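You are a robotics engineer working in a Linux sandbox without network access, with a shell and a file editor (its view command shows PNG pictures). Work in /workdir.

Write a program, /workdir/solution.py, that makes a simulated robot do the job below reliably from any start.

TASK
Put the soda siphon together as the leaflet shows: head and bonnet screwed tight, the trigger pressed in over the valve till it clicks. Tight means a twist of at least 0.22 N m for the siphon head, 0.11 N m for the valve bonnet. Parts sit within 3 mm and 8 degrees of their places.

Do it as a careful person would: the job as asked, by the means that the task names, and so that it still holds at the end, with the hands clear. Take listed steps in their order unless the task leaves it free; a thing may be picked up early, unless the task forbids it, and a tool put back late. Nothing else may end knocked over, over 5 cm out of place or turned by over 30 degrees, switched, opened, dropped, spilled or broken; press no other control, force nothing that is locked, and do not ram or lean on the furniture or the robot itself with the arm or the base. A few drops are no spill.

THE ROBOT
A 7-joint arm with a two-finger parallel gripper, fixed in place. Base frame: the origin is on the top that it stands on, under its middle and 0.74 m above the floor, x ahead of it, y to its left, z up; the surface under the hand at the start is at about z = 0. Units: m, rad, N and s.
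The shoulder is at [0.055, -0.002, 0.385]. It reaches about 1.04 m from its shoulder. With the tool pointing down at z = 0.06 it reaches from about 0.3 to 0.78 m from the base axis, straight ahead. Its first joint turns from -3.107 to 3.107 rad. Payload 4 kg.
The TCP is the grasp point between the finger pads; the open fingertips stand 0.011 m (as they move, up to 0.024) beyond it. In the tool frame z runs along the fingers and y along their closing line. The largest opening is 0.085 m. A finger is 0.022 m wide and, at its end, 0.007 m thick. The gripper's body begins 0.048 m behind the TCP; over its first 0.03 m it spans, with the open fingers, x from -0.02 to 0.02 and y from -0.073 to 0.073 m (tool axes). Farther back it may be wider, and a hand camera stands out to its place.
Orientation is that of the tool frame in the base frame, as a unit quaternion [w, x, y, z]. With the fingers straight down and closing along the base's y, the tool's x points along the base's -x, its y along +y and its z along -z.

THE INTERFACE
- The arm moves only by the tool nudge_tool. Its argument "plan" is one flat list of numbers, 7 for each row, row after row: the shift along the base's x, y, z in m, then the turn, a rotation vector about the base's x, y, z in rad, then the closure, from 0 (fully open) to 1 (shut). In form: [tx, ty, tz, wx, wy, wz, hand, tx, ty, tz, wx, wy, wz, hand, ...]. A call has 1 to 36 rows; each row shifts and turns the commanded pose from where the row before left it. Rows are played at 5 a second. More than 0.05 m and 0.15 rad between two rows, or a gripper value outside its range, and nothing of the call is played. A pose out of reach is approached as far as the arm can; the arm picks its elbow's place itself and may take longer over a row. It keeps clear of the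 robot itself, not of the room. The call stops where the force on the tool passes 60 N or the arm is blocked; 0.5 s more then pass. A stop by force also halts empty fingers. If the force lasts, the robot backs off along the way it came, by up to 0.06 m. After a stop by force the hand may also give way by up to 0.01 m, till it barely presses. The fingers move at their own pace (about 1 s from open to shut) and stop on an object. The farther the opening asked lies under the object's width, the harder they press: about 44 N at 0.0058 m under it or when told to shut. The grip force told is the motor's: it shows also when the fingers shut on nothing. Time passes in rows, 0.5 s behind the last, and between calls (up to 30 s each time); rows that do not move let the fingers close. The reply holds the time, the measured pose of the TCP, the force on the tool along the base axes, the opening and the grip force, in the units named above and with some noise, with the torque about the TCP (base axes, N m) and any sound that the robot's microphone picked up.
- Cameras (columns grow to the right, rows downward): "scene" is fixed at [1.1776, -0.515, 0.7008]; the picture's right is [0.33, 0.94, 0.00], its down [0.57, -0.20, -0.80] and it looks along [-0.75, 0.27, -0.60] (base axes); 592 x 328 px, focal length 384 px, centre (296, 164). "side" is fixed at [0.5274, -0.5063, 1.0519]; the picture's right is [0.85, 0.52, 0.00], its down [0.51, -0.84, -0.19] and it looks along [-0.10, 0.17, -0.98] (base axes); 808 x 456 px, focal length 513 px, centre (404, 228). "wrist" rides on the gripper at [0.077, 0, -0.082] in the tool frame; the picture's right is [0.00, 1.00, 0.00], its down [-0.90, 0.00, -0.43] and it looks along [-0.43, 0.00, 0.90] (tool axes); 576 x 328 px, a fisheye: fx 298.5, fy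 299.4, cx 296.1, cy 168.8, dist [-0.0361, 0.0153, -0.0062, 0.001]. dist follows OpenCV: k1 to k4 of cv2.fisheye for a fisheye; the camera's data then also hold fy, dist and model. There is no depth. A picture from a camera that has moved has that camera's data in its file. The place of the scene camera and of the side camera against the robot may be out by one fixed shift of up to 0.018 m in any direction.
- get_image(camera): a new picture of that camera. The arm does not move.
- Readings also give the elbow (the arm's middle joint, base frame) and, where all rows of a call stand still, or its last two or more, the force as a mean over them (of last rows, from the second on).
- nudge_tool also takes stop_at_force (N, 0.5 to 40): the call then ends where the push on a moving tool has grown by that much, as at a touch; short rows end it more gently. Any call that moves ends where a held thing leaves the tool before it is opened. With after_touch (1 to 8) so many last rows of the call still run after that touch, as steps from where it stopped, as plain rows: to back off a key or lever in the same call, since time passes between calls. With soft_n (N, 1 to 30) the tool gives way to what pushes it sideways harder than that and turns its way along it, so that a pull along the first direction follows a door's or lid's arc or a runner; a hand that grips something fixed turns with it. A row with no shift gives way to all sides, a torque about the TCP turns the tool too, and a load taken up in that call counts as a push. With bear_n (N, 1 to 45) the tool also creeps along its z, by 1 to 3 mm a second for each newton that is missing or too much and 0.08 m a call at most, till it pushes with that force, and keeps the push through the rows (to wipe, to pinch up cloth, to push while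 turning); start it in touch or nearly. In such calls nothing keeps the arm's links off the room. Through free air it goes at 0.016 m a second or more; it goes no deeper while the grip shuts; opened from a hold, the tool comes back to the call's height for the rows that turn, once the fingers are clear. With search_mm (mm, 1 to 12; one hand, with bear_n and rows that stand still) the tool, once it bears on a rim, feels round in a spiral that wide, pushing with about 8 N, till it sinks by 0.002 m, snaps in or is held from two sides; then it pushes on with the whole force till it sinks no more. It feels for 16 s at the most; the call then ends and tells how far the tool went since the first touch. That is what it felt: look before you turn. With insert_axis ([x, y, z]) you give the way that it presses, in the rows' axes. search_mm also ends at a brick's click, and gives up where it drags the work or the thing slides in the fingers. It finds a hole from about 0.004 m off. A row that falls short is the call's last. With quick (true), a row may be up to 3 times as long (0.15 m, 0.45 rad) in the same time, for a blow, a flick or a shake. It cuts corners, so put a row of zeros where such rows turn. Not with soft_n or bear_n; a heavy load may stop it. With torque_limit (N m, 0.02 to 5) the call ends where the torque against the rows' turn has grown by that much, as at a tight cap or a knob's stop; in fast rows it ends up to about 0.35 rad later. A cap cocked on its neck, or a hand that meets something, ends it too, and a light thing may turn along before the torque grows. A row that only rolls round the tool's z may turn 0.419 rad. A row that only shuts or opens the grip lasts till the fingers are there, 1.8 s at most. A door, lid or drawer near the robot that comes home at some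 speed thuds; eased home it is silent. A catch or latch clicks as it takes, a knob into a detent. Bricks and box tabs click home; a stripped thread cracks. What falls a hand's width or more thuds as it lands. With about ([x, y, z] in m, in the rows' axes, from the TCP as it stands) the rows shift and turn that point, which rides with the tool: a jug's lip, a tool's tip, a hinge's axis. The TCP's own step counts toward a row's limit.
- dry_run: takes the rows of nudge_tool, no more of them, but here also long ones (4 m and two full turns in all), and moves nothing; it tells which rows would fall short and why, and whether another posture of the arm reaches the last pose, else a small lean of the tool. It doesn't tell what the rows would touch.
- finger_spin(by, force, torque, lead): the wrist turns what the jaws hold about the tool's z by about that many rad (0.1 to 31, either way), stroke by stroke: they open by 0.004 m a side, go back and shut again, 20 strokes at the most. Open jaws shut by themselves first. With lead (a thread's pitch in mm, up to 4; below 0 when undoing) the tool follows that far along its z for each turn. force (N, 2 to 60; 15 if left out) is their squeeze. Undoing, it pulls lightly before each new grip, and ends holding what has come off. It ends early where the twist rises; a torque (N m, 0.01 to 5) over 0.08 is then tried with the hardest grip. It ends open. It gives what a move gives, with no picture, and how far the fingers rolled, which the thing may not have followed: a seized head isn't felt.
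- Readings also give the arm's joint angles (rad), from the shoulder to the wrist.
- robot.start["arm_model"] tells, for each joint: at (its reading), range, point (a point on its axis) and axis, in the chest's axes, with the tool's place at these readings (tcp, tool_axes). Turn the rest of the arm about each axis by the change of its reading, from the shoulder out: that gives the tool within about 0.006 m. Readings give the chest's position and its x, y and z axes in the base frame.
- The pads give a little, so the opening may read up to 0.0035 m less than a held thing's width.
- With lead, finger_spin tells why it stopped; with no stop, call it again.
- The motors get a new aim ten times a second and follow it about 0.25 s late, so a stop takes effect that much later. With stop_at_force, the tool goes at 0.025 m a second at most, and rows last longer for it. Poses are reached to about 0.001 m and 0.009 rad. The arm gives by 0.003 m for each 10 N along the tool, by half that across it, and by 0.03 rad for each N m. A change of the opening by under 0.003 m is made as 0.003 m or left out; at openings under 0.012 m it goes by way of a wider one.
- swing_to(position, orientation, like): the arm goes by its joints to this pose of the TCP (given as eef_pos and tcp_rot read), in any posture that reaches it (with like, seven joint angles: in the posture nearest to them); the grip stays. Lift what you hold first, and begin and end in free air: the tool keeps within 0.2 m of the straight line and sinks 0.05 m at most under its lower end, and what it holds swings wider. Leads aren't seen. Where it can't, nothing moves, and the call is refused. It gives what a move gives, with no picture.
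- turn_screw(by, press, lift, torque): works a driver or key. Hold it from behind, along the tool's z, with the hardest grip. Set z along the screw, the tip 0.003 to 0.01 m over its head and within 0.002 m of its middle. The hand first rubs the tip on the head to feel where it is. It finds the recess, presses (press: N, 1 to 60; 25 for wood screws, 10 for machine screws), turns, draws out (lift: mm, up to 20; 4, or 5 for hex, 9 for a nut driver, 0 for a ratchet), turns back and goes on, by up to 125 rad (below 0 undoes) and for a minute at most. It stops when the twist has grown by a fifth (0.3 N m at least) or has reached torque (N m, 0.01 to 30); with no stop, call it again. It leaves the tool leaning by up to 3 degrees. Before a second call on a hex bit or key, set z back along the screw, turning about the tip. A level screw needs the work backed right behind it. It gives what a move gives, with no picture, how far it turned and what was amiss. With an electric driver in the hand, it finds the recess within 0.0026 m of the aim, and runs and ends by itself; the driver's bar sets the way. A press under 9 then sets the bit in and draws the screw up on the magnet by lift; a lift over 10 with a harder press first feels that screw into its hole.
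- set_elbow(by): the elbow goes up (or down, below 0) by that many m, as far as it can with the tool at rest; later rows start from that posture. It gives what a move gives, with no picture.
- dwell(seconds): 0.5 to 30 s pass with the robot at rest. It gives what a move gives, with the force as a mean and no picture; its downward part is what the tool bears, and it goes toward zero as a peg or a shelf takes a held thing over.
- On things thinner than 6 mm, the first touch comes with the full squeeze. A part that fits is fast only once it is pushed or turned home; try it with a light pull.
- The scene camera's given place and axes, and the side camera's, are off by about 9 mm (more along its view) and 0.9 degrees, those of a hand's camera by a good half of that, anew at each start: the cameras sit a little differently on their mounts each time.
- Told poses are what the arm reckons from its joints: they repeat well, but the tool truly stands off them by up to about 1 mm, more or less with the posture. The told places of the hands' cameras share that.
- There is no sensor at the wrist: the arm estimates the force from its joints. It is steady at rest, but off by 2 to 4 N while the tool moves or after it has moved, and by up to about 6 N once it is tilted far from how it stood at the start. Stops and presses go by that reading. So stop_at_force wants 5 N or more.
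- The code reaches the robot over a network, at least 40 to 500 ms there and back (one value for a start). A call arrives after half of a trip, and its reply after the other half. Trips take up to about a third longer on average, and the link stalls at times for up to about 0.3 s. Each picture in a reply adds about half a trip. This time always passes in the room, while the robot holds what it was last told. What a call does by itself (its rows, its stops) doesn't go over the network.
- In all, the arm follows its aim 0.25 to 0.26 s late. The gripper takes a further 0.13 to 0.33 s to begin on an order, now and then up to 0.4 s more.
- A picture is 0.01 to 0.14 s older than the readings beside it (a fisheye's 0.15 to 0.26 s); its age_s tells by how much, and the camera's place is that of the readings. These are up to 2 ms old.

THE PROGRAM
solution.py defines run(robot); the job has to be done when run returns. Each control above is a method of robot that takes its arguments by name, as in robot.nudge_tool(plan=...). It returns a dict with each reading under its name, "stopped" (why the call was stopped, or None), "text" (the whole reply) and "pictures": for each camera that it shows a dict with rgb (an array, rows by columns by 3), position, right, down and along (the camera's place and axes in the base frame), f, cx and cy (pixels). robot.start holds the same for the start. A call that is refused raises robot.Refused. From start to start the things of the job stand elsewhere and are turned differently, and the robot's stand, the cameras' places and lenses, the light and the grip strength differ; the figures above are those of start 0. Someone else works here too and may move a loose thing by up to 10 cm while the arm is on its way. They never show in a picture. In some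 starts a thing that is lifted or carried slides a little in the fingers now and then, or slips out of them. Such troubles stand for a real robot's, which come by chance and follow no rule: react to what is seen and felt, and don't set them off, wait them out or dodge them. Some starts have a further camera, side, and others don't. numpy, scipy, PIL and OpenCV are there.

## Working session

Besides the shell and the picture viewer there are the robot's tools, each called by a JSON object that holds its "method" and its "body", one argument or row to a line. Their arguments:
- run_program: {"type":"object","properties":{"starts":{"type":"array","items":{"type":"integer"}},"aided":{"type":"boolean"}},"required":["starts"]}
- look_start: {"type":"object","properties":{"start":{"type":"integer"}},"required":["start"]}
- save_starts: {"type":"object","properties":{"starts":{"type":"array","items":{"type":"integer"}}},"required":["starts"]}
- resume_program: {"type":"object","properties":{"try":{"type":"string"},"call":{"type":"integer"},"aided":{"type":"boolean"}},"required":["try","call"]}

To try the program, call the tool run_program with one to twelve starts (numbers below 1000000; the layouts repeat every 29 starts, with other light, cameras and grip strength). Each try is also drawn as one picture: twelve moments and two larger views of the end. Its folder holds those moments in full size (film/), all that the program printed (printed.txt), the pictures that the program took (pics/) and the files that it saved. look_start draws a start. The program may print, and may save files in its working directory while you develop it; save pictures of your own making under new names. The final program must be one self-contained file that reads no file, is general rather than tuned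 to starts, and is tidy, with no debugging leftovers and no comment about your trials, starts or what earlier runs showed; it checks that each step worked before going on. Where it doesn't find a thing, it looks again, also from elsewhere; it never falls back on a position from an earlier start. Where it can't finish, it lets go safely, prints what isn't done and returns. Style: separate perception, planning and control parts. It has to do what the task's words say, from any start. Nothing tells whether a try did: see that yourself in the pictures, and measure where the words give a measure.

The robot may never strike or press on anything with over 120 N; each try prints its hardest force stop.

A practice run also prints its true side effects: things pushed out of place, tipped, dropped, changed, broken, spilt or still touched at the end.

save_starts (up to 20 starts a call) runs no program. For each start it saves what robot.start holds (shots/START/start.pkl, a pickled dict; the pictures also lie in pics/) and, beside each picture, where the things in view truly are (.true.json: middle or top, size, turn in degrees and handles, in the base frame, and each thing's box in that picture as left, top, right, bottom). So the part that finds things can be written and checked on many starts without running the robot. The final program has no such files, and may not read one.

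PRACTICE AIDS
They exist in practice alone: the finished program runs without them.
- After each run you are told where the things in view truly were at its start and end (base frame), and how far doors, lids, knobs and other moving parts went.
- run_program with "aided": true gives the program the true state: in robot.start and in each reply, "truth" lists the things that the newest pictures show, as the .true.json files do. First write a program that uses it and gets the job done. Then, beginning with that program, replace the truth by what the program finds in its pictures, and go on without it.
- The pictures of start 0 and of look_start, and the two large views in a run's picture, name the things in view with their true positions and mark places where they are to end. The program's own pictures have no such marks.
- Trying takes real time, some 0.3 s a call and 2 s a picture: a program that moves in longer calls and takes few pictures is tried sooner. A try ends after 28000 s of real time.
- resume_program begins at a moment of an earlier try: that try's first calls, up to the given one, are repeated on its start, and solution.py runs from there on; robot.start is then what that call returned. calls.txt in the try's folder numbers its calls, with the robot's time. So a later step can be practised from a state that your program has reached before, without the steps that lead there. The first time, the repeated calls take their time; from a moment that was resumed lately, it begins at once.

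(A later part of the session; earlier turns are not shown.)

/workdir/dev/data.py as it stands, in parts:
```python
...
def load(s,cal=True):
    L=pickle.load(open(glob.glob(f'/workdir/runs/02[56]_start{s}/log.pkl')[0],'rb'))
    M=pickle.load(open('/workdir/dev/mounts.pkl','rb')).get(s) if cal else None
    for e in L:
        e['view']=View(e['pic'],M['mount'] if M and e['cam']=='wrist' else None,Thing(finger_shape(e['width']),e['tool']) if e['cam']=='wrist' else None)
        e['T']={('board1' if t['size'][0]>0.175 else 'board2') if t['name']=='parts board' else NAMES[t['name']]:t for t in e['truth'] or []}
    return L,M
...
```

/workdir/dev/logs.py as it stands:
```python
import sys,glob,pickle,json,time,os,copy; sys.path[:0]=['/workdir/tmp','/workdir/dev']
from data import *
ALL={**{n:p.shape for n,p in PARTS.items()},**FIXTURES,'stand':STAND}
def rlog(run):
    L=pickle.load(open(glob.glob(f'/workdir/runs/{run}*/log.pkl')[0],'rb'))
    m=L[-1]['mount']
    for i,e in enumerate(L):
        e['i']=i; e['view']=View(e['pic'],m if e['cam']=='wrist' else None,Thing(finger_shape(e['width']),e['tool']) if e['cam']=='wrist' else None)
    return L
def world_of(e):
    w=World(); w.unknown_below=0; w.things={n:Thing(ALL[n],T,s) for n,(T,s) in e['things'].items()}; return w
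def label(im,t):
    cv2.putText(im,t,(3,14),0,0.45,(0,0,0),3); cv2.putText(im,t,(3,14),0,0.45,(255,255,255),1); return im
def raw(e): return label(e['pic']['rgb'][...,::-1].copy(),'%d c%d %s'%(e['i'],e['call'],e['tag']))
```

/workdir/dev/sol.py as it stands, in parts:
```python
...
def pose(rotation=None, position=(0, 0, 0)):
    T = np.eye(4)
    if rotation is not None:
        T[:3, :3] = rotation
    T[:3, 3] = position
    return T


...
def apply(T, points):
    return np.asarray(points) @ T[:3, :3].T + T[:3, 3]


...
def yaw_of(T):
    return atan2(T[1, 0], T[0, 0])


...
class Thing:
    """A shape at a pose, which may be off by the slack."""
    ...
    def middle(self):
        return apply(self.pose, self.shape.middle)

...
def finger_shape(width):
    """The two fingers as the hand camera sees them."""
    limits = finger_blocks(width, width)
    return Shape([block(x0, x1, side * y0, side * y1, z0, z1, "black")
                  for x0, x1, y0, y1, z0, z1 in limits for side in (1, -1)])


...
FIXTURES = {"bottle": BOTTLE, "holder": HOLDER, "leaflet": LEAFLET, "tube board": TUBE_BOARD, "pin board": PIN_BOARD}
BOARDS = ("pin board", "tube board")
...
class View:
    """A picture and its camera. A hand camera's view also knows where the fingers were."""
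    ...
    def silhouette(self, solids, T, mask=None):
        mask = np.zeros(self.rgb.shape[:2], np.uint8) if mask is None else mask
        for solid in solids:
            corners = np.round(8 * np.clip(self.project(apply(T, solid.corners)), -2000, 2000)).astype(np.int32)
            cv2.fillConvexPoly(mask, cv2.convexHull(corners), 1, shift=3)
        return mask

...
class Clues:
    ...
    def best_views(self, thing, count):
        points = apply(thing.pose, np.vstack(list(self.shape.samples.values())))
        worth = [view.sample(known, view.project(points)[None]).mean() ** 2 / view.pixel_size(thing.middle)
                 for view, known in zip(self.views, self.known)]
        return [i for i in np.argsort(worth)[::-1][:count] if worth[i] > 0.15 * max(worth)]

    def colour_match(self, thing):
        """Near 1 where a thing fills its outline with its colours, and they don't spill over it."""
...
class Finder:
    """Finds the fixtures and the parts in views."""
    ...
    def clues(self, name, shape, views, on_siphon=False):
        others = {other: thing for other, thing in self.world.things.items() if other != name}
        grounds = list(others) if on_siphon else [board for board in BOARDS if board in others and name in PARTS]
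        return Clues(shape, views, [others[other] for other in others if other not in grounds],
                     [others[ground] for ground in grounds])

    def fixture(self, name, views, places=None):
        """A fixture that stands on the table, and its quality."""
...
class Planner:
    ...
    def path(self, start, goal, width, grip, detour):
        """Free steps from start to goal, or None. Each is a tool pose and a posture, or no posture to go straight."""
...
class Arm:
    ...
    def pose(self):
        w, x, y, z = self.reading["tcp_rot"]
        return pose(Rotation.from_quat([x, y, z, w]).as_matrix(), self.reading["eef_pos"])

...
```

{"method": "run_program", "body": {
  "starts": [7,17,8,20,21,22,23,24,25,26,27,28],
  "aided": true
}}

```text
start 7: the program ran to its end; ended at 564 s after 218 calls; force stops 0; side effects: none; picture: runs/032_start7/film.png
truly, at the start (base frame, m): dip tube middle [0.021, -0.238, 0.078], turned -32.0 degrees; neck seal middle [0.072, -0.27, 0.027], turned -32.0 degrees; valve stem middle [0.133, -0.262, 0.035], turned -113.0 degrees; valve spring middle [0.264, -0.597, 0.012], turned -109.0 degrees; siphon head middle [0.431, -0.73, 0.016], turned 114.0 degrees; valve bonnet middle [0.155, -0.555, 0.011], turned -83.0 degrees; siphon trigger middle [0.376, -0.47, 0.007], turned 26.0 degrees; siphon bottle middle [0.255, -0.453, 0.078], turned -45.0 degrees; parts board middle [0.072, -0.27, 0.036], turned -32.0 degrees; parts board middle [0.453, -0.594, 0.017], turned -45.0 degrees; leaflet middle [0.436, -0.214, 0.133], turned -53.0 degrees
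truly, at the end (base frame, m): dip tube middle [0.021, -0.238, 0.078], turned -32.0 degrees; neck seal middle [0.072, -0.27, 0.027], turned -32.0 degrees; valve stem middle [0.133, -0.262, 0.035], turned -113.0 degrees; valve spring middle [0.264, -0.597, 0.012], turned -109.0 degrees; siphon head middle [0.431, -0.73, 0.016], turned 114.0 degrees; valve bonnet middle [0.155, -0.555, 0.011], turned -83.0 degrees; siphon trigger middle [0.376, -0.47, 0.007], turned 26.0 degrees; parts board middle [0.453, -0.594, 0.017], turned -45.0 degrees
The tube: it wasn't found.
The tube: it wasn't found.
Not finished: the tube couldn't be fitted. Still to be fitted: tube, seal, head, stem, spring, bonnet, trigger.

start 17: the program ran to its end; ended at 808 s after 334 calls; force stops 0; side effects: none; picture: runs/032_start17/film.png
truly, at the start (base frame, m): dip tube middle [0.231, -0.158, 0.078], turned -25.0 degrees; neck seal middle [0.286, -0.183, 0.027], turned -25.0 degrees; valve stem middle [0.432, -0.353, 0.023], turned -25.0 degrees; valve spring middle [0.821, -0.326, 0.012], turned -179.0 degrees; siphon head middle [0.725, -0.249, 0.016], turned -14.0 degrees; valve bonnet middle [0.765, -0.322, 0.011], turned -136.0 degrees; siphon trigger middle [0.631, -0.118, 0.007], turned -34.0 degrees; siphon bottle middle [0.5, -0.19, 0.078], turned 0.0 degrees; leaflet middle [0.517, 0.085, 0.133], turned 1.0 degrees; parts board middle [0.763, -0.113, 0.017], turned 14.0 degrees; parts board middle [0.286, -0.183, 0.036], turned -25.0 degrees
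truly, at the end (base frame, m): dip tube middle [0.5, -0.189, 0.106], turned 14.0 degrees; neck seal middle [0.501, -0.189, 0.16], turned 44.0 degrees; valve stem middle [0.5, -0.189, 0.2], turned -157.0 degrees; valve spring middle [0.5, -0.189, 0.196], turned 110.0 degrees; siphon head middle [0.49, -0.185, 0.172], turned 156.0 degrees; valve bonnet middle [0.5, -0.19, 0.203], turned 73.0 degrees; siphon trigger middle [0.532, -0.204, 0.206], turned 157.0 degrees; siphon bottle middle [0.5, -0.19, 0.078], turned 0.0 degrees; leaflet middle [0.517, 0.085, 0.133], turned 1.0 degrees; parts board middle [0.286, -0.183, 0.036], turned -25.0 degrees
The siphon is put together.

start 8: the program ran to its end; ended at 905 s after 363 calls; force stops 0; side effects: none; picture: runs/032_start8/film.png
truly, at the start (base frame, m): dip tube middle [0.208, -0.304, 0.078], turned -18.0 degrees; neck seal middle [0.265, -0.323, 0.027], turned -18.0 degrees; valve stem middle [0.351, -0.321, 0.035], turned 16.0 degrees; valve spring middle [0.676, -0.377, 0.012], turned 101.0 degrees; siphon head middle [0.453, -0.408, 0.016], turned -25.0 degrees; valve bonnet middle [0.608, -0.193, 0.011], turned -32.0 degrees; siphon trigger middle [0.607, -0.341, 0.007], turned 50.0 degrees; siphon bottle middle [0.5, -0.24, 0.078], turned 0.0 degrees; parts board middle [0.265, -0.323, 0.036], turned -18.0 degrees
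truly, at the end (base frame, m): dip tube middle [0.5, -0.24, 0.106], turned 11.0 degrees; neck seal middle [0.5, -0.24, 0.16], turned 0.0 degrees; valve stem middle [0.499, -0.241, 0.2], turned 139.0 degrees; valve spring middle [0.5, -0.241, 0.196], turned -129.0 degrees; siphon head middle [0.491, -0.233, 0.172], turned 138.0 degrees; valve bonnet middle [0.5, -0.241, 0.203], turned 103.0 degrees; siphon trigger middle [0.526, -0.264, 0.206], turned 139.0 degrees; siphon bottle middle [0.5, -0.241, 0.078], turned 0.0 degrees; parts board middle [0.74, -0.2, 0.017], turned 0.0 degrees
The spring: the fingers closed to 10.1 mm on it.
The trigger: it slipped out of the fingers.
The siphon is put together.

start 20: the program ran to its end; ended at 792 s after 322 calls; force stops 0; side effects: none; picture: runs/032_start20/film.png
truly, at the start (base frame, m): dip tube middle [0.222, -0.263, 0.078], turned -3.0 degrees; neck seal middle [0.282, -0.266, 0.027], turned -3.0 degrees; valve stem middle [0.182, -0.362, 0.023], turned -88.0 degrees; valve spring middle [0.633, -0.234, 0.012], turned -71.0 degrees; siphon head middle [0.527, -0.403, 0.016], turned -86.0 degrees; valve bonnet middle [0.73, -0.331, 0.011], turned 88.0 degrees; siphon trigger middle [0.377, -0.141, 0.007], turned 124.0 degrees; parts board middle [0.282, -0.266, 0.036], turned -3.0 degrees; siphon bottle middle [0.45, -0.24, 0.078], turned 0.0 degrees
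truly, at the end (base frame, m): dip tube middle [0.45, -0.24, 0.106], turned 30.0 degrees; neck seal middle [0.45, -0.239, 0.16], turned 12.0 degrees; valve stem middle [0.45, -0.24, 0.2], turned 78.0 degrees; siphon head middle [0.44, -0.236, 0.172], turned 157.0 degrees; valve bonnet middle [0.45, -0.24, 0.203], turned -143.0 degrees; siphon trigger middle [0.482, -0.254, 0.206], turned 158.0 degrees; siphon bottle middle [0.45, -0.24, 0.078], turned 0.0 degrees; parts board middle [0.728, -0.207, 0.017], turned -18.0 degrees; parts board middle [0.282, -0.266, 0.036], turned -3.0 degrees; leaflet middle [0.441, 0.056, 0.133], turned -3.0 degrees
The siphon is put together.

start 21: the program ran to its end; ended at 816 s after 349 calls; force stops 0; side effects: none; picture: runs/032_start21/film.png
truly, at the start (base frame, m): dip tube middle [0.232, -0.235, 0.078], turned 0.0 degrees; neck seal middle [0.292, -0.235, 0.027], turned 0.0 degrees; valve stem middle [0.406, -0.362, 0.023], turned 113.0 degrees; valve spring middle [0.463, -0.297, 0.012], turned 98.0 degrees; siphon head middle [0.586, -0.154, 0.019], turned -13.0 degrees; valve bonnet middle [0.696, -0.361, 0.011], turned -157.0 degrees; siphon trigger middle [0.756, -0.014, 0.012], turned -10.0 degrees; parts board middle [0.292, -0.235, 0.036], turned 0.0 degrees; siphon bottle middle [0.55, -0.24, 0.078], turned 0.0 degrees; leaflet middle [0.468, 0.049, 0.133], turned -12.0 degrees
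truly, at the end (base frame, m): neck seal middle [0.551, -0.24, 0.16], turned 26.0 degrees; valve stem middle [0.55, -0.24, 0.2], turned -67.0 degrees; valve spring middle [0.549, -0.241, 0.196], turned -114.0 degrees; siphon head middle [0.541, -0.233, 0.172], turned 139.0 degrees; valve bonnet middle [0.55, -0.24, 0.203], turned -41.0 degrees; siphon trigger middle [0.576, -0.263, 0.206], turned 138.0 degrees; siphon bottle middle [0.55, -0.24, 0.078], turned -1.0 degrees; leaflet middle [0.468, 0.049, 0.133], turned -12.0 degrees
The bonnet: it slipped out of the fingers.
The siphon is put together.

start 22: the program ran to its end; ended at 804 s after 357 calls; force stops 0; side effects: none; picture: runs/032_start22/film.png
truly, at the start (base frame, m): dip tube middle [0.162, -0.311, 0.078], turned 22.0 degrees; neck seal middle [0.218, -0.289, 0.027], turned 22.0 degrees; valve stem middle [0.541, -0.262, 0.023], turned 127.0 degrees; valve spring middle [0.532, -0.101, 0.012], turned -135.0 degrees; siphon head middle [0.527, -0.345, 0.016], turned -164.0 degrees; valve bonnet middle [0.517, -0.195, 0.011], turned -14.0 degrees; siphon trigger middle [0.702, -0.362, 0.007], turned 89.0 degrees; siphon bottle middle [0.4, -0.19, 0.078], turned 0.0 degrees; parts board middle [0.64, -0.15, 0.017], turned 0.0 degrees; leaflet middle [0.415, 0.089, 0.133], turned 1.0 degrees
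truly, at the end (base frame, m): dip tube middle [0.4, -0.191, 0.106], turned 45.0 degrees; neck seal middle [0.401, -0.19, 0.16], turned 19.0 degrees; valve stem middle [0.4, -0.19, 0.2], turned 120.0 degrees; valve spring middle [0.4, -0.19, 0.196], turned -165.0 degrees; siphon head middle [0.408, -0.198, 0.172], turned -43.0 degrees; valve bonnet middle [0.4, -0.19, 0.203], turned -28.0 degrees; siphon trigger middle [0.374, -0.167, 0.206], turned -43.0 degrees; siphon bottle middle [0.4, -0.19, 0.078], turned -1.0 degrees; leaflet middle [0.415, 0.089, 0.133], turned 1.0 degrees; parts board middle [0.218, -0.289, 0.036], turned 22.0 degrees; parts board middle [0.64, -0.15, 0.017], turned 0.0 degrees
The siphon is put together.

start 23: the program ran to its end; ended at 629 s after 260 calls; force stops 0; side effects: none; picture: runs/032_start23/film.png
truly, at the start (base frame, m): dip tube middle [0.169, -0.258, 0.078], turned 7.0 degrees; neck seal middle [0.228, -0.25, 0.027], turned 7.0 degrees; valve stem middle [0.414, -0.042, 0.023], turned -144.0 degrees; valve spring middle [0.471, -0.336, 0.012], turned 19.0 degrees; siphon head middle [0.676, -0.254, 0.016], turned -110.0 degrees; valve bonnet middle [0.474, -0.261, 0.011], turned -171.0 degrees; siphon trigger middle [0.716, -0.1, 0.007], turned 92.0 degrees; leaflet middle [0.506, 0.16, 0.133], turned 7.0 degrees; parts board middle [0.591, -0.093, 0.017], turned 19.0 degrees; siphon bottle middle [0.4, -0.14, 0.078], turned 0.0 degrees
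truly, at the end (base frame, m): dip tube middle [0.4, -0.139, 0.106], turned 46.0 degrees; neck seal middle [0.398, -0.138, 0.17], turned 73.0 degrees; valve stem middle [0.414, -0.042, 0.023], turned -144.0 degrees; valve spring middle [0.471, -0.336, 0.012], turned 19.0 degrees; siphon head middle [0.676, -0.254, 0.016], turned -110.0 degrees; valve bonnet middle [0.474, -0.261, 0.011], turned -171.0 degrees; siphon trigger middle [0.716, -0.1, 0.007], turned 92.0 degrees; leaflet middle [0.506, 0.16, 0.133], turned 7.0 degrees
The seal: it slipped out of the fingers.
The seal: it wasn't found.
The seal: it wasn't found.
Not finished: the seal couldn't be fitted. Still to be fitted: seal, head, stem, spring, bonnet, trigger.

start 24: the program ran to its end; ended at 878 s after 325 calls; force stops 0; side effects: none; picture: runs/032_start24/film.png
truly, at the start (base frame, m): dip tube middle [0.25, -0.178, 0.078], turned 15.0 degrees; neck seal middle [0.308, -0.163, 0.027], turned 15.0 degrees; valve stem middle [0.717, -0.224, 0.023], turned 122.0 degrees; valve spring middle [0.497, -0.049, 0.012], turned 99.0 degrees; siphon head middle [0.819, -0.266, 0.016], turned 170.0 degrees; valve bonnet middle [0.661, -0.124, 0.011], turned -137.0 degrees; siphon trigger middle [0.577, -0.277, 0.007], turned 74.0 degrees; parts board middle [0.308, -0.163, 0.036], turned 15.0 degrees
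truly, at the end (base frame, m): dip tube middle [0.55, -0.14, 0.106], turned 42.0 degrees; neck seal middle [0.55, -0.141, 0.16], turned 42.0 degrees; valve stem middle [0.549, -0.141, 0.2], turned -99.0 degrees; valve spring middle [0.549, -0.141, 0.196], turned -110.0 degrees; siphon head middle [0.54, -0.136, 0.172], turned 156.0 degrees; valve bonnet middle [0.55, -0.14, 0.203], turned 114.0 degrees; siphon trigger middle [0.582, -0.155, 0.206], turned 155.0 degrees; siphon bottle middle [0.55, -0.14, 0.078], turned 0.0 degrees; leaflet middle [0.616, 0.146, 0.133], turned 8.0 degrees; parts board middle [0.79, -0.1, 0.017], turned 0.0 degrees
The siphon is put together.

start 25: the program ran to its end; ended at 867 s after 356 calls; force stops 0; side effects: none; picture: runs/032_start25/film.png
truly, at the start (base frame, m): dip tube middle [0.789, 0.156, 0.078], turned 164.0 degrees; neck seal middle [0.732, 0.173, 0.027], turned 164.0 degrees; valve stem middle [0.722, 0.256, 0.005], turned 165.0 degrees; valve spring middle [0.232, 0.375, 0.012], turned 36.0 degrees; siphon head middle [0.301, 0.254, 0.016], turned 19.0 degrees; valve bonnet middle [0.444, 0.165, 0.011], turned -41.0 degrees; siphon trigger middle [0.579, 0.335, 0.007], turned -151.0 degrees; leaflet middle [0.668, -0.056, 0.133], turned 170.0 degrees; siphon bottle middle [0.55, 0.19, 0.078], turned 180.0 degrees; parts board middle [0.31, 0.15, 0.017], turned 180.0 degrees; parts board middle [0.732, 0.173, 0.036], turned 164.0 degrees
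truly, at the end (base frame, m): dip tube middle [0.549, 0.19, 0.106], turned 30.0 degrees; neck seal middle [0.55, 0.191, 0.16], turned 46.0 degrees; valve stem middle [0.55, 0.189, 0.2], turned 35.0 degrees; valve spring middle [0.55, 0.19, 0.196], turned -81.0 degrees; siphon head middle [0.56, 0.195, 0.172], turned 29.0 degrees; valve bonnet middle [0.55, 0.19, 0.203], turned 30.0 degrees; siphon trigger middle [0.519, 0.173, 0.206], turned 28.0 degrees; siphon bottle middle [0.55, 0.19, 0.078], turned 180.0 degrees; leaflet middle [0.668, -0.056, 0.133], turned 170.0 degrees; parts board middle [0.732, 0.173, 0.036], turned 164.0 degrees; parts board middle [0.31, 0.15, 0.017], turned 180.0 degrees
The spring: it no longer lies where it was seen.
The siphon is put together.

start 26: the program ran to its end; ended at 846 s after 321 calls; force stops 0; side effects: none; picture: runs/032_start26/film.png
truly, at the start (base frame, m): dip tube middle [0.297, -0.133, 0.078], turned 35.0 degrees; neck seal middle [0.346, -0.099, 0.027], turned 35.0 degrees; valve stem middle [0.689, -0.018, 0.023], turned -1.0 degrees; valve spring middle [0.497, -0.256, 0.012], turned 115.0 degrees; siphon head middle [0.698, -0.249, 0.016], turned 32.0 degrees; valve bonnet middle [0.834, -0.304, 0.011], turned -145.0 degrees; siphon trigger middle [0.609, -0.298, 0.007], turned -53.0 degrees; leaflet middle [0.531, 0.141, 0.133], turned -3.0 degrees; siphon bottle middle [0.55, -0.14, 0.078], turned 0.0 degrees; parts board middle [0.346, -0.099, 0.036], turned 35.0 degrees; parts board middle [0.79, -0.1, 0.017], turned 0.0 degrees
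truly, at the end (base frame, m): dip tube middle [0.55, -0.14, 0.106], turned 45.0 degrees; neck seal middle [0.549, -0.14, 0.16], turned 43.0 degrees; valve stem middle [0.55, -0.141, 0.2], turned 147.0 degrees; siphon head middle [0.54, -0.135, 0.172], turned 152.0 degrees; valve bonnet middle [0.55, -0.14, 0.203], turned 81.0 degrees; siphon trigger middle [0.581, -0.157, 0.206], turned 151.0 degrees; siphon bottle middle [0.55, -0.14, 0.078], turned 0.0 degrees; leaflet middle [0.531, 0.141, 0.133], turned -3.0 degrees; parts board middle [0.79, -0.1, 0.017], turned 0.0 degrees; parts board middle [0.346, -0.099, 0.036], turned 35.0 degrees
The siphon is put together.

start 27: the program ran to its end; ended at 1115 s after 392 calls; force stops 0; side effects: none; picture: runs/032_start27/film.png
truly, at the start (base frame, m): dip tube middle [0.142, -0.253, 0.078], turned 21.0 degrees; neck seal middle [0.198, -0.231, 0.027], turned 21.0 degrees; valve stem middle [0.372, -0.194, 0.023], turned 176.0 degrees; valve spring middle [0.353, -0.242, 0.012], turned -34.0 degrees; siphon head middle [0.353, -0.391, 0.016], turned 137.0 degrees; valve bonnet middle [0.816, -0.311, 0.011], turned 22.0 degrees; siphon trigger middle [0.431, -0.125, 0.007], turned 34.0 degrees; parts board middle [0.198, -0.231, 0.036], turned 21.0 degrees; siphon bottle middle [0.45, -0.24, 0.078], turned 0.0 degrees
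truly, at the end (base frame, m): dip tube middle [0.451, -0.24, 0.106], turned 43.0 degrees; neck seal middle [0.451, -0.241, 0.16], turned 40.0 degrees; valve stem middle [0.45, -0.24, 0.2], turned -31.0 degrees; valve spring middle [0.45, -0.24, 0.196], turned 139.0 degrees; siphon head middle [0.442, -0.233, 0.172], turned 138.0 degrees; valve bonnet middle [0.45, -0.24, 0.203], turned -153.0 degrees; siphon trigger middle [0.431, -0.125, 0.007], turned 34.0 degrees
The trigger: it wasn't found.
The trigger: it wasn't found.
Not finished: the trigger couldn't be fitted. Still to be fitted: trigger.

start 28: the program ran to its end; ended at 1214 s after 512 calls; force stops 0; side effects: none; picture: runs/032_start28/film.png
truly, at the start (base frame, m): dip tube middle [0.067, -0.275, 0.078], turned -74.0 degrees; neck seal middle [0.083, -0.333, 0.027], turned -74.0 degrees; valve stem middle [0.186, -0.528, 0.023], turned 121.0 degrees; valve spring middle [0.292, -0.639, 0.012], turned 176.0 degrees; siphon head middle [0.367, -0.718, 0.016], turned -63.0 degrees; valve bonnet middle [0.233, -0.611, 0.011], turned -160.0 degrees; siphon trigger middle [0.482, -0.548, 0.019], turned 64.0 degrees; leaflet middle [0.552, -0.266, 0.133], turned -57.0 degrees; siphon bottle middle [0.325, -0.453, 0.078], turned -45.0 degrees
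truly, at the end (base frame, m): dip tube middle [0.326, -0.453, 0.106], turned 0.0 degrees; neck seal middle [0.326, -0.453, 0.16], turned 65.0 degrees; valve stem middle [0.326, -0.452, 0.2], turned -168.0 degrees; siphon head middle [0.321, -0.442, 0.172], turned 114.0 degrees; valve bonnet middle [0.326, -0.453, 0.203], turned -29.0 degrees; siphon trigger middle [0.339, -0.485, 0.206], turned 113.0 degrees; siphon bottle middle [0.326, -0.453, 0.078], turned -45.0 degrees; leaflet middle [0.552, -0.266, 0.133], turned -57.0 degrees; parts board middle [0.504, -0.613, 0.017], turned -53.0 degrees
The seal: it slipped out of the fingers.
The seal: it wasn't found.
The head: it slipped out of the fingers.
The bonnet: it no longer lies where it was seen.
The bonnet: it slipped out of the fingers.
The siphon is put together.
```

```bash
cd /workdir && cut -c1-170 runs/032_start7/trace.txt | head -24; echo; cut -c1-190 runs/032_start23/trace.txt | sed -n '8,34p'; echo; grep -n "trigger\|survey" runs/032_start27/trace.txt | cut -c1-170 | head -30
```

```text
[60 170s] note seal q0.53 n26 -
[60 170s] note stem q0.03 n26 -
[60 170s] survey mount [ 7.7  4.4 -9. ] err[0.1 0.3 3.5] tilt 0/0 (old) missing ['seal', 'stem', 'tube board'] cpu 30
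[64 193s] note tube q0.70 n2 err[ 416.5 -126.   -69.3] tilt 92/0
[73 215s] note tube q-1.00 n2 -
[73 215s] note tube q-1.00 n1 -
[78 227s] note tube q0.61 n2 err[ 432.5 -143.8  -68.8] tilt 84/0
[83 246s] note tube q0.97 n2 err[-142.2   38.2  -68. ] tilt 86/0
[92 265s] note tube q-1.00 n2 -
[92 265s] note tube q-1.00 n1 -
[100 279s] note tube q-1.00 n2 -
[104 286s] note tube q-1.00 n2 -
[110 309s] note tube q0.32 n2 -
[114 317s] note tube q0.40 n2 -
[118 328s] note tube q0.10 n2 -
[123 340s] note tube q-1.00 n2 -
[129 350s] note tube q0.23 n2 -
[129 350s] SETBACK in locate it wasn't found
[134 360s] on_siphon tube q0.11 NONE
[138 371s] on_siphon tube q0.16 NONE
[138 371s] state_of tube loose
[143 386s] note tube q0.88 n2 err[-155.2   81.8  -68. ] tilt 86/0
[152 404s] note tube q-0.19 n2 -
[152 404s] note tube q-1.00 n1 -

[46 117s] drift bottle [ 0. -0.  0.]
[50 130s] insert z39.7
[54 139s] on_siphon tube q1.08 off [0.2 1.4 0.2] err[-0.4  0.3 -0. ] tilt 1/0
[54 139s] state_of tube home
[59 154s] note seal q1.31 n2 err[ 0.4 -0.1 -0.7] tilt 0/0
[59 154s] transfer seal a0 back0 up0 tilt0 g0.0 c1.7
[64 164s] confirm q1.29 err[ 0.3  0.4 -0.7] tilt 0/0
[68 171s] pick w26.9 f8
[70 176s]     insert swing  [ 301.7 -212.7  147.7] F [-0.9, -0.5, -2.3] tz -0.07 w23.7 ['stopped: the held thing left the tool']
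[70 176s] SETBACK in insert it slipped out of the fingers
[75 188s] note seal q1.55 n2 err[ 0.1 -0.1  0.1] tilt 18/23
[81 206s] note seal q1.19 n2 err[-0.2 -0.4 -0.8] tilt 10/23
[81 206s] transfer seal a45 back0 up0 tilt35 g0.0 c1.7
[87 222s] confirm q0.69 err[-0.1 -1.5 -0.8] tilt 10/23
[91 229s] pick w25.3 f4
[95 235s] held seal moved [-7.   0.  -5.6] rot [-0.   3.8  0. ] e0.50 err[-0.  -0.1  6.7] tilt 4/13
[95 235s] drift bottle [-0.2  0.7  0. ]
[97 237s] held seal moved [ 8.3 -0.   0.8] rot [ 0.8  7.9 -0.8] e0.68 err[ 2.7 -5.   0.4] tilt 8/10
[97 237s] drift bottle [-0.2  0.6  0. ]
[99 239s] held seal moved [2.8 0.2 5.3] rot [ 0.5 -2.1 -0.3] e0.59 err[ 1.3 -2.6 -5.7] tilt 2/3
[99 239s] drift bottle [-0.2  0.2  0.1]
[103 247s] insert z163.5
[108 264s] on_siphon seal q0.36 NONE
[113 281s] on_siphon seal q0.52 NONE
[113 281s] state_of seal loose
[118 294s] note seal q0.85 n2 err[ 153.2   96.4 -155.8] tilt 119/25
[125 308s] note seal q-1.00 n2 -

1:[26 73s] survey mount [-0.   0.6 -7.3] err[ 0.  -0.1  3.5] tilt 0/0 missing [] cpu 14
93:[300 842s] note trigger q1.39 n2 err[-1.  -0.5 -0.5] tilt 90/90 yaw 34/34
94:[304 853s] note trigger q1.27 n2 err[-1.1 -0.6 -0.5] tilt 90/90 yaw 34/34
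95:[309 871s] note trigger q-0.08 n2 -
96:[314 889s] note trigger q1.51 n2 err[-0.8 -0.3 -0.5] tilt 90/90 yaw 35/34
97:[319 902s] note trigger q0.14 n2 -
98:[323 914s] note trigger q-1.00 n2 -
99:[330 937s] note trigger q0.85 n2 err[ 0.7  0.3 -0.5] tilt 90/90 yaw 35/34
100:[337 952s] note trigger q0.03 n2 -
101:[341 961s] note trigger q-1.00 n2 -
103:[345 970s] on_siphon trigger q-0.72 NONE
104:[350 991s] on_siphon trigger q-0.77 NONE
105:[350 991s] state_of trigger loose
106:[355 1005s] note trigger q-1.00 n2 -
107:[360 1024s] note trigger q1.28 n2 err[-0.  -0.2 -0.5] tilt 90/90 yaw 35/34
108:[364 1035s] note trigger q1.30 n2 err[-1.4 -0.8 -0.5] tilt 90/90 yaw 34/34
109:[368 1048s] note trigger q1.07 n2 err[683.8 -31.3  -0.5] tilt 90/90 yaw -176/34
110:[374 1068s] note trigger q1.49 n2 err[-1.3 -0.7 -0.5] tilt 90/90 yaw 34/34
111:[378 1078s] note trigger q0.51 n2 -
112:[383 1092s] note trigger q1.38 n2 err[-1.2 -0.5 -0.5] tilt 90/90 yaw 34/34
113:[387 1105s] note trigger q-1.00 n2 -
114:[391 1111s] note trigger q-1.00 n2 -
```

```bash
cd /workdir && cat > tmp/v2.py <<'E'
import sys; sys.path[:0]=['dev','tmp']
from logs import *
L=rlog(sys.argv[1]); a,b=int(sys.argv[2]),int(sys.argv[3]); ims=[]
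for e in L:
    if a<=e['call']<=b:
        im=raw(e); v=e['view']
        for n,(T,s) in e['things'].items():
            if n in ALL:
                m=v.silhouette(ALL[n].solids,T) if (apply(T,ALL[n].middle)-v.eye)@v.pose[:3,2]>0 else None
                if m is not None: im[(m>0)&(cv2.erode(m,np.ones((3,3)))==0)]=(255,0,255)
        ims.append(cv2.resize(im,(576,328)))
ims=ims[:12]; ims+=[0*ims[0]]*(-len(ims)%3)
cv2.imwrite('tmp/m1.png',np.vstack([np.hstack(ims[i:i+3]) for i in range(0,len(ims),3)]))
E
python tmp/v2.py 032_start7 0 36; python - <<'E'
import sys; sys.path[:0]=['/workdir/dev','/workdir/tmp']
from logs import *
L=rlog('032_start7')
for e in L[:16]: print(e['call'],e['wall'],e['bench'] is not None and e['bench'][:2].round(2).tolist(),list(e['things']))
E
```

```text
3 None False ['stand']
5 None False ['stand']
7 None False ['stand']
9 None False ['stand']
11 (array([0.71, 0.71, 0.  ]), np.float64(0.3181973354030081)) [[0.71, 0.71, 0.0, 0.26], [-0.71, 0.71, 0.0, -0.45]] ['stand', 'bottle', 'holder', 'leaflet']
13 (array([0.71, 0.71, 0.  ]), np.float64(0.3181973354030081)) [[0.71, 0.71, 0.0, 0.26], [-0.71, 0.71, 0.0, -0.45]] ['stand', 'bottle', 'holder', 'leaflet']
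15 (array([0.71, 0.71, 0.  ]), np.float64(0.3181973354030081)) [[0.71, 0.71, 0.0, 0.26], [-0.71, 0.71, 0.0, -0.45]] ['stand', 'bottle', 'holder', 'leaflet']
17 (array([0.71, 0.71, 0.  ]), np.float64(0.3181973354030081)) [[0.71, 0.71, 0.0, 0.26], [-0.71, 0.71, 0.0, -0.45]] ['stand', 'bottle', 'holder', 'leaflet']
19 (array([0.71, 0.71, 0.  ]), np.float64(0.3181973354030081)) [[0.71, 0.71, 0.0, 0.26], [-0.71, 0.71, 0.0, -0.45]] ['stand', 'bottle', 'holder', 'leaflet']
22 (array([0.71, 0.71, 0.  ]), np.float64(0.3181973354030081)) [[0.71, 0.71, 0.0, 0.26], [-0.71, 0.71, 0.0, -0.45]] ['stand', 'bottle', 'holder', 'leaflet']
24 (array([0.71, 0.71, 0.  ]), np.float64(0.3181973354030081)) [[0.71, 0.71, 0.0, 0.26], [-0.71, 0.71, 0.0, -0.45]] ['stand', 'bottle', 'holder', 'leaflet']
26 (array([0.71, 0.71, 0.  ]), np.float64(0.3181973354030081)) [[0.71, 0.71, 0.0, 0.26], [-0.71, 0.71, 0.0, -0.45]] ['stand', 'bottle', 'holder', 'leaflet']
28 (array([0.7 , 0.71, 0.  ]), np.float64(0.31492668248065947)) [[0.71, 0.7, 0.0, 0.26], [-0.7, 0.71, 0.0, -0.45]] ['stand', 'bottle', 'holder', 'leaflet', 'pin board']
30 (array([0.7 , 0.71, 0.  ]), np.float64(0.31492668248065947)) [[0.71, 0.7, 0.0, 0.26], [-0.7, 0.71, 0.0, -0.45]] ['stand', 'bottle', 'holder', 'leaflet', 'pin board']
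32 (array([0.7 , 0.71, 0.  ]), np.float64(0.31492668248065947)) [[0.71, 0.7, 0.0, 0.26], [-0.7, 0.71, 0.0, -0.45]] ['stand', 'bottle', 'holder', 'leaflet', 'pin board']
35 (array([0.7 , 0.71, 0.  ]), np.float64(0.31492668248065947)) [[0.71, 0.7, 0.0, 0.26], [-0.7, 0.71, 0.0, -0.45]] ['stand', 'bottle', 'holder', 'leaflet', 'pin board']
```

View /workdir/tmp/m1.png

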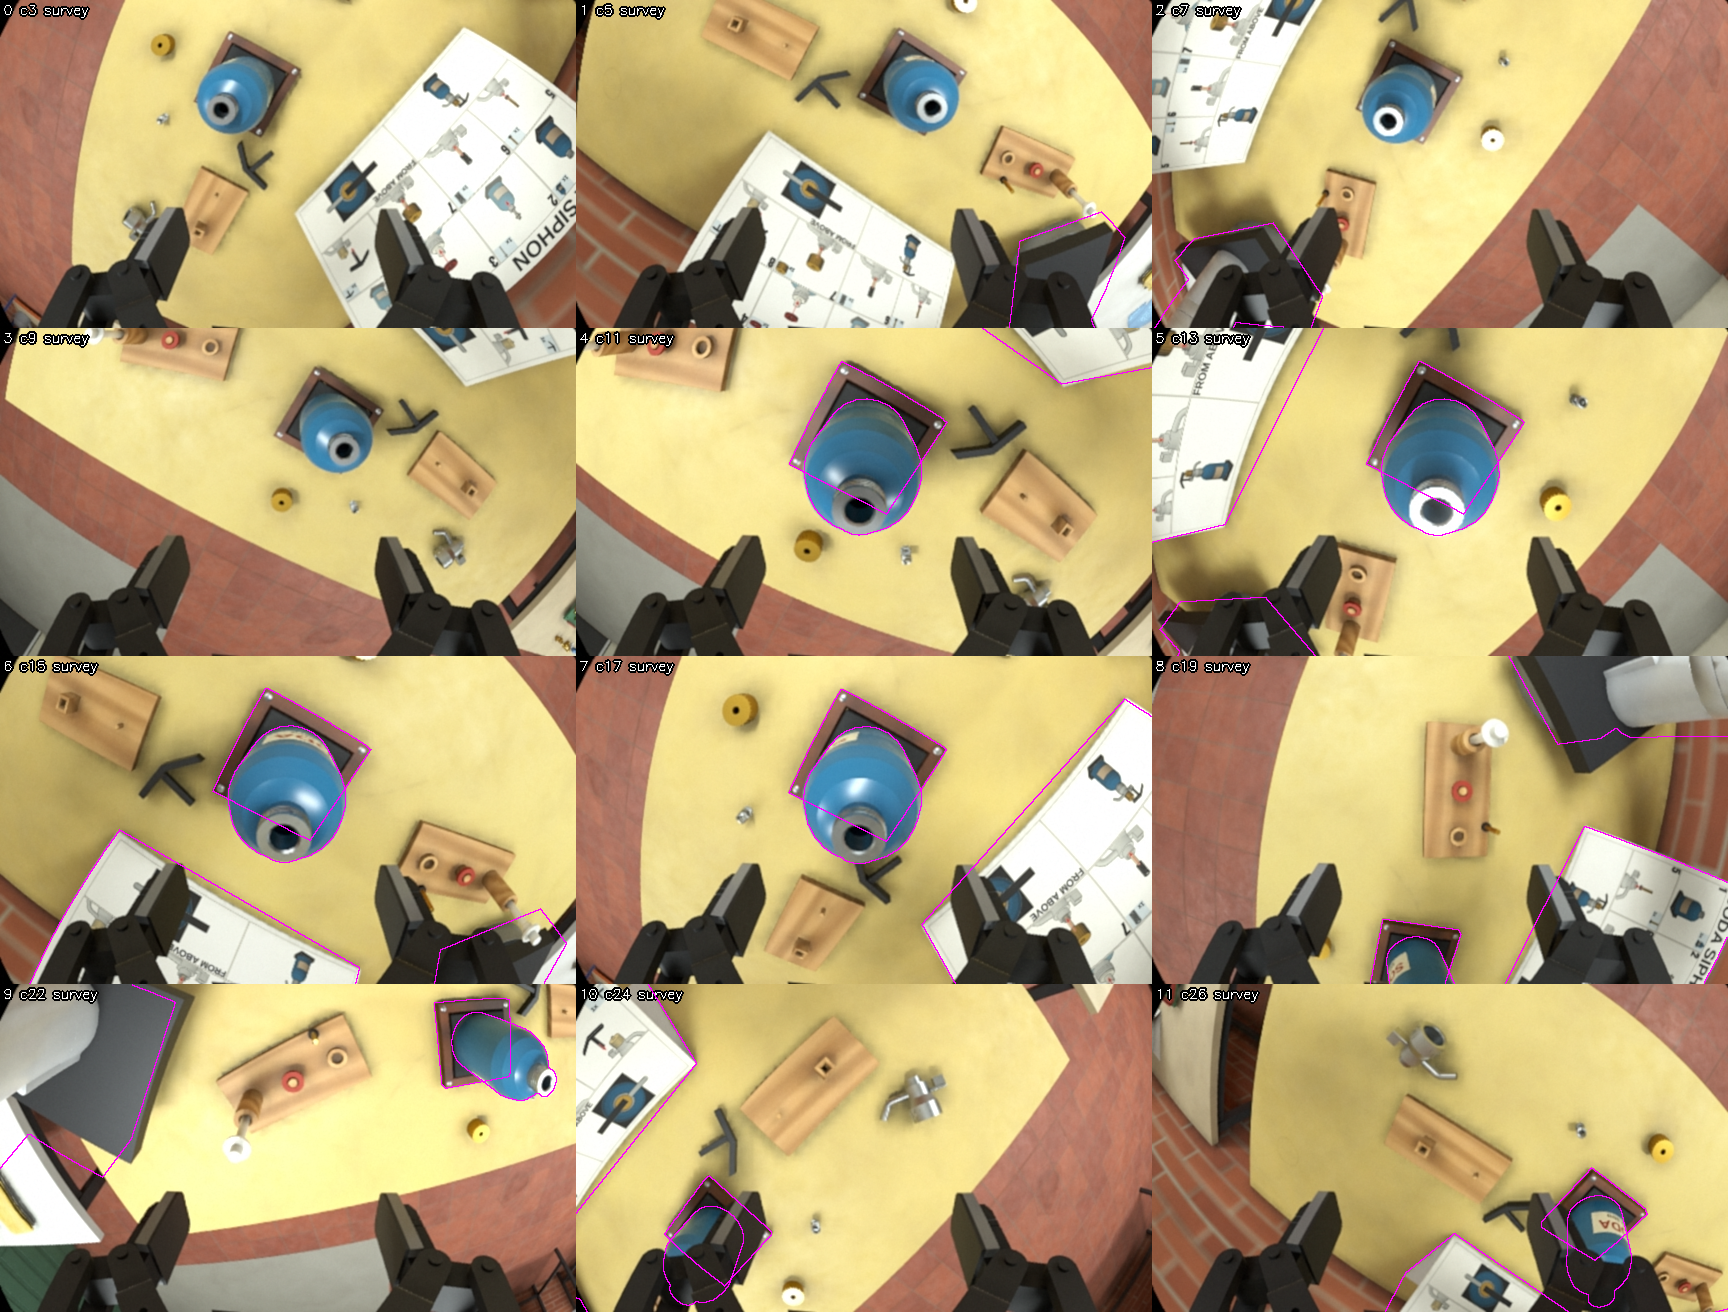

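```bash
cd /workdir && ls -d runs/032* | xargs -n1 basename > tmp/rl2.txt; cat > tmp/k3.py <<'E'
import sys; sys.path[:0]=['dev','tmp']
from logs import *
for run in sys.argv[1:]:
    L=rlog(run+'/../'+run) if 0 else pickle.load(open(f'runs/{run}/log.pkl','rb')); m=L[-1]['mount']
    E=[e for e in L if e['tag']=='survey'][:12]
    views=[View(e['pic'],m,Thing(finger_shape(e['width']),e['tool'])) for e in E]
    w=world_of(L[-1]); w.things={n:world_of(L[12]).things[n] for n in('stand','bottle','holder','leaflet')}; w.table.outline=L[-1]['outline']; F=Finder(w); out=[]
    for n in BOARDS:
        b,q=F.fixture(n,views); cl=F.clues(n,FIXTURES[n],views); bv=cl.best_views(b,4)
        out.append('%s q%.2f c%.2f %s %s yaw %.0f'%(n,q,cl.colour_match(b),[int(i) for i in bv],b.middle[:2],np.degrees(yaw_of(b.pose))))
        if q>1.1: w.things[n]=b
    print(run,*out,flush=True)
E
cat tmp/rl.txt tmp/rl2.txt > tmp/rl3.txt; (OMP_NUM_THREADS=1 python tmp/k3.py $(head -14 tmp/rl3.txt) > tmp/o1.txt &  OMP_NUM_THREADS=1 python tmp/k3.py $(tail -14 tmp/rl3.txt) > tmp/o2.txt; wait); cat tmp/o1.txt tmp/o2.txt
```

```text
030_start1 pin board q1.45 c0.85 [11, 5, 10, 7] [ 0.78 -0.07] yaw -10 tube board q1.46 c0.82 [7, 5, 8, 9] [ 0.31 -0.22] yaw 16
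030_start10 pin board q1.60 c0.96 [11, 5, 7, 10] [ 0.64 -0.2 ] yaw -0 tube board q1.48 c0.81 [7, 5, 6, 8] [ 0.21 -0.23] yaw 33
030_start11 pin board q1.45 c0.95 [6, 11, 10, 4] [ 0.64 -0.1 ] yaw -0 tube board q1.32 c0.80 [8, 4, 9, 6] [ 0.17 -0.28] yaw 34
030_start12 pin board q1.55 c0.95 [10, 11, 1, 2] [0.31 0.15] yaw 180 tube board q1.50 c0.85 [6, 8, 4, 9] [0.76 0.17] yaw -168
030_start2 pin board q1.54 c0.96 [6, 10, 11, 4] [ 0.49 -0.63] yaw -45 tube board q1.38 c0.79 [9, 8, 2, 1] [ 0.17 -0.27] yaw -68
030_start4 pin board q1.54 c0.97 [6, 10, 4, 11] [ 0.74 -0.2 ] yaw -0 tube board q1.44 c0.85 [9, 8, 6, 1] [ 0.23 -0.2 ] yaw 1
030_start7 pin board q1.49 c0.94 [6, 10, 4, 11] [ 0.45 -0.59] yaw -45 tube board q1.45 c0.82 [8, 9, 6, 1] [ 0.07 -0.27] yaw -32
030_start9 pin board q1.49 c0.96 [10, 6, 4, 11] [ 0.64 -0.2 ] yaw -0 tube board q1.40 c0.86 [4, 6, 9, 8] [ 0.22 -0.27] yaw -21
031_start13 pin board q1.55 c0.96 [5, 10, 11, 7] [ 0.69 -0.2 ] yaw -0 tube board q1.43 c0.81 [5, 7, 8, 9] [ 0.29 -0.37] yaw 35
031_start14 pin board q1.38 c0.83 [10, 11, 4, 3] [ 0.79 -0.14] yaw -25 tube board q1.36 c0.79 [6, 4, 8, 9] [ 0.34 -0.26] yaw -12
031_start15 pin board q1.42 c0.95 [5, 7, 10, 11] [ 0.74 -0.2 ] yaw -0 tube board q1.33 c0.82 [9, 7, 5, 8] [ 0.27 -0.3 ] yaw 6
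031_start16 pin board q1.46 c0.91 [10, 6, 4, 11] [ 0.52 -0.54] yaw -66 tube board q1.46 c0.84 [9, 8, 2, 1] [ 0.2  -0.26] yaw -38
031_start17 pin board q1.45 c0.95 [10, 6, 4, 11] [ 0.76 -0.11] yaw 14 tube board q1.37 c0.85 [9, 6, 8, 5] [ 0.29 -0.18] yaw -25
031_start18 pin board q1.60 c0.96 [11, 5, 10, 7] [ 0.66 -0.23] yaw -9 tube board q1.41 c0.84 [8, 7, 9, 5] [ 0.15 -0.27] yaw -6
031_start19 pin board q1.51 c0.95 [5, 10, 11, 7] [0.59 0.45] yaw 45 tube board q1.43 c0.84 [8, 9, 7, 5] [0.36 0.01] yaw 31
031_start7 pin board q1.51 c0.95 [6, 10, 4, 11] [ 0.45 -0.59] yaw -45 tube board q1.44 c0.82 [8, 9, 6, 1] [ 0.07 -0.27] yaw -32
032_start17 pin board q1.46 c0.96 [10, 6, 4, 11] [ 0.76 -0.11] yaw 14 tube board q1.32 c0.85 [9, 6, 8, 5] [ 0.29 -0.18] yaw -24
032_start20 pin board q1.45 c0.94 [10, 6, 11, 4] [ 0.73 -0.21] yaw -17 tube board q1.39 c0.85 [4, 6, 9, 8] [ 0.28 -0.27] yaw -3
032_start21 pin board q1.47 c0.93 [10, 4, 6, 11] [ 0.81 -0.09] yaw 36 tube board q1.43 c0.85 [9, 8, 6, 4] [ 0.29 -0.23] yaw -0
032_start22 pin board q1.55 c0.95 [11, 6, 4, 10] [ 0.64 -0.15] yaw 0 tube board q1.43 c0.80 [6, 4, 8, 9] [ 0.22 -0.29] yaw 22
032_start23 pin board q1.61 c0.96 [5, 7, 11, 10] [ 0.59 -0.09] yaw 19 tube board q1.46 c0.81 [5, 7, 8, 9] [ 0.23 -0.25] yaw 7
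032_start24 pin board q1.56 c0.94 [6, 10, 4, 11] [ 0.79 -0.1 ] yaw -0 tube board q1.48 c0.83 [9, 8, 4, 6] [ 0.31 -0.16] yaw 15
032_start25 pin board q1.50 c0.94 [11, 10, 2, 5] [0.31 0.15] yaw 180 tube board q1.46 c0.84 [5, 7, 8, 9] [0.73 0.17] yaw 164
032_start26 pin board q1.51 c0.95 [10, 6, 4, 11] [ 0.79 -0.1 ] yaw -0 tube board q1.47 c0.84 [9, 8, 1, 6] [ 0.34 -0.1 ] yaw 35
032_start27 pin board q1.54 c0.95 [6, 10, 4, 11] [ 0.69 -0.2 ] yaw -0 tube board q1.38 c0.80 [9, 4, 8, 6] [ 0.2  -0.23] yaw 21
032_start28 pin board q1.37 c0.82 [10, 11, 4, 3] [ 0.5  -0.61] yaw -53 tube board q1.39 c0.82 [8, 9, 6, 4] [ 0.08 -0.33] yaw -74
032_start7 pin board q1.48 c0.95 [6, 10, 4, 11] [ 0.45 -0.59] yaw -45 tube board q1.22 c0.58 [9, 8, 6, 1] [ 0.07 -0.27] yaw -32
032_start8 pin board q1.56 c0.95 [11, 6, 10, 4] [ 0.74 -0.2 ] yaw -0 tube board q1.42 c0.79 [8, 4, 6, 9] [ 0.26 -0.32] yaw -18
```

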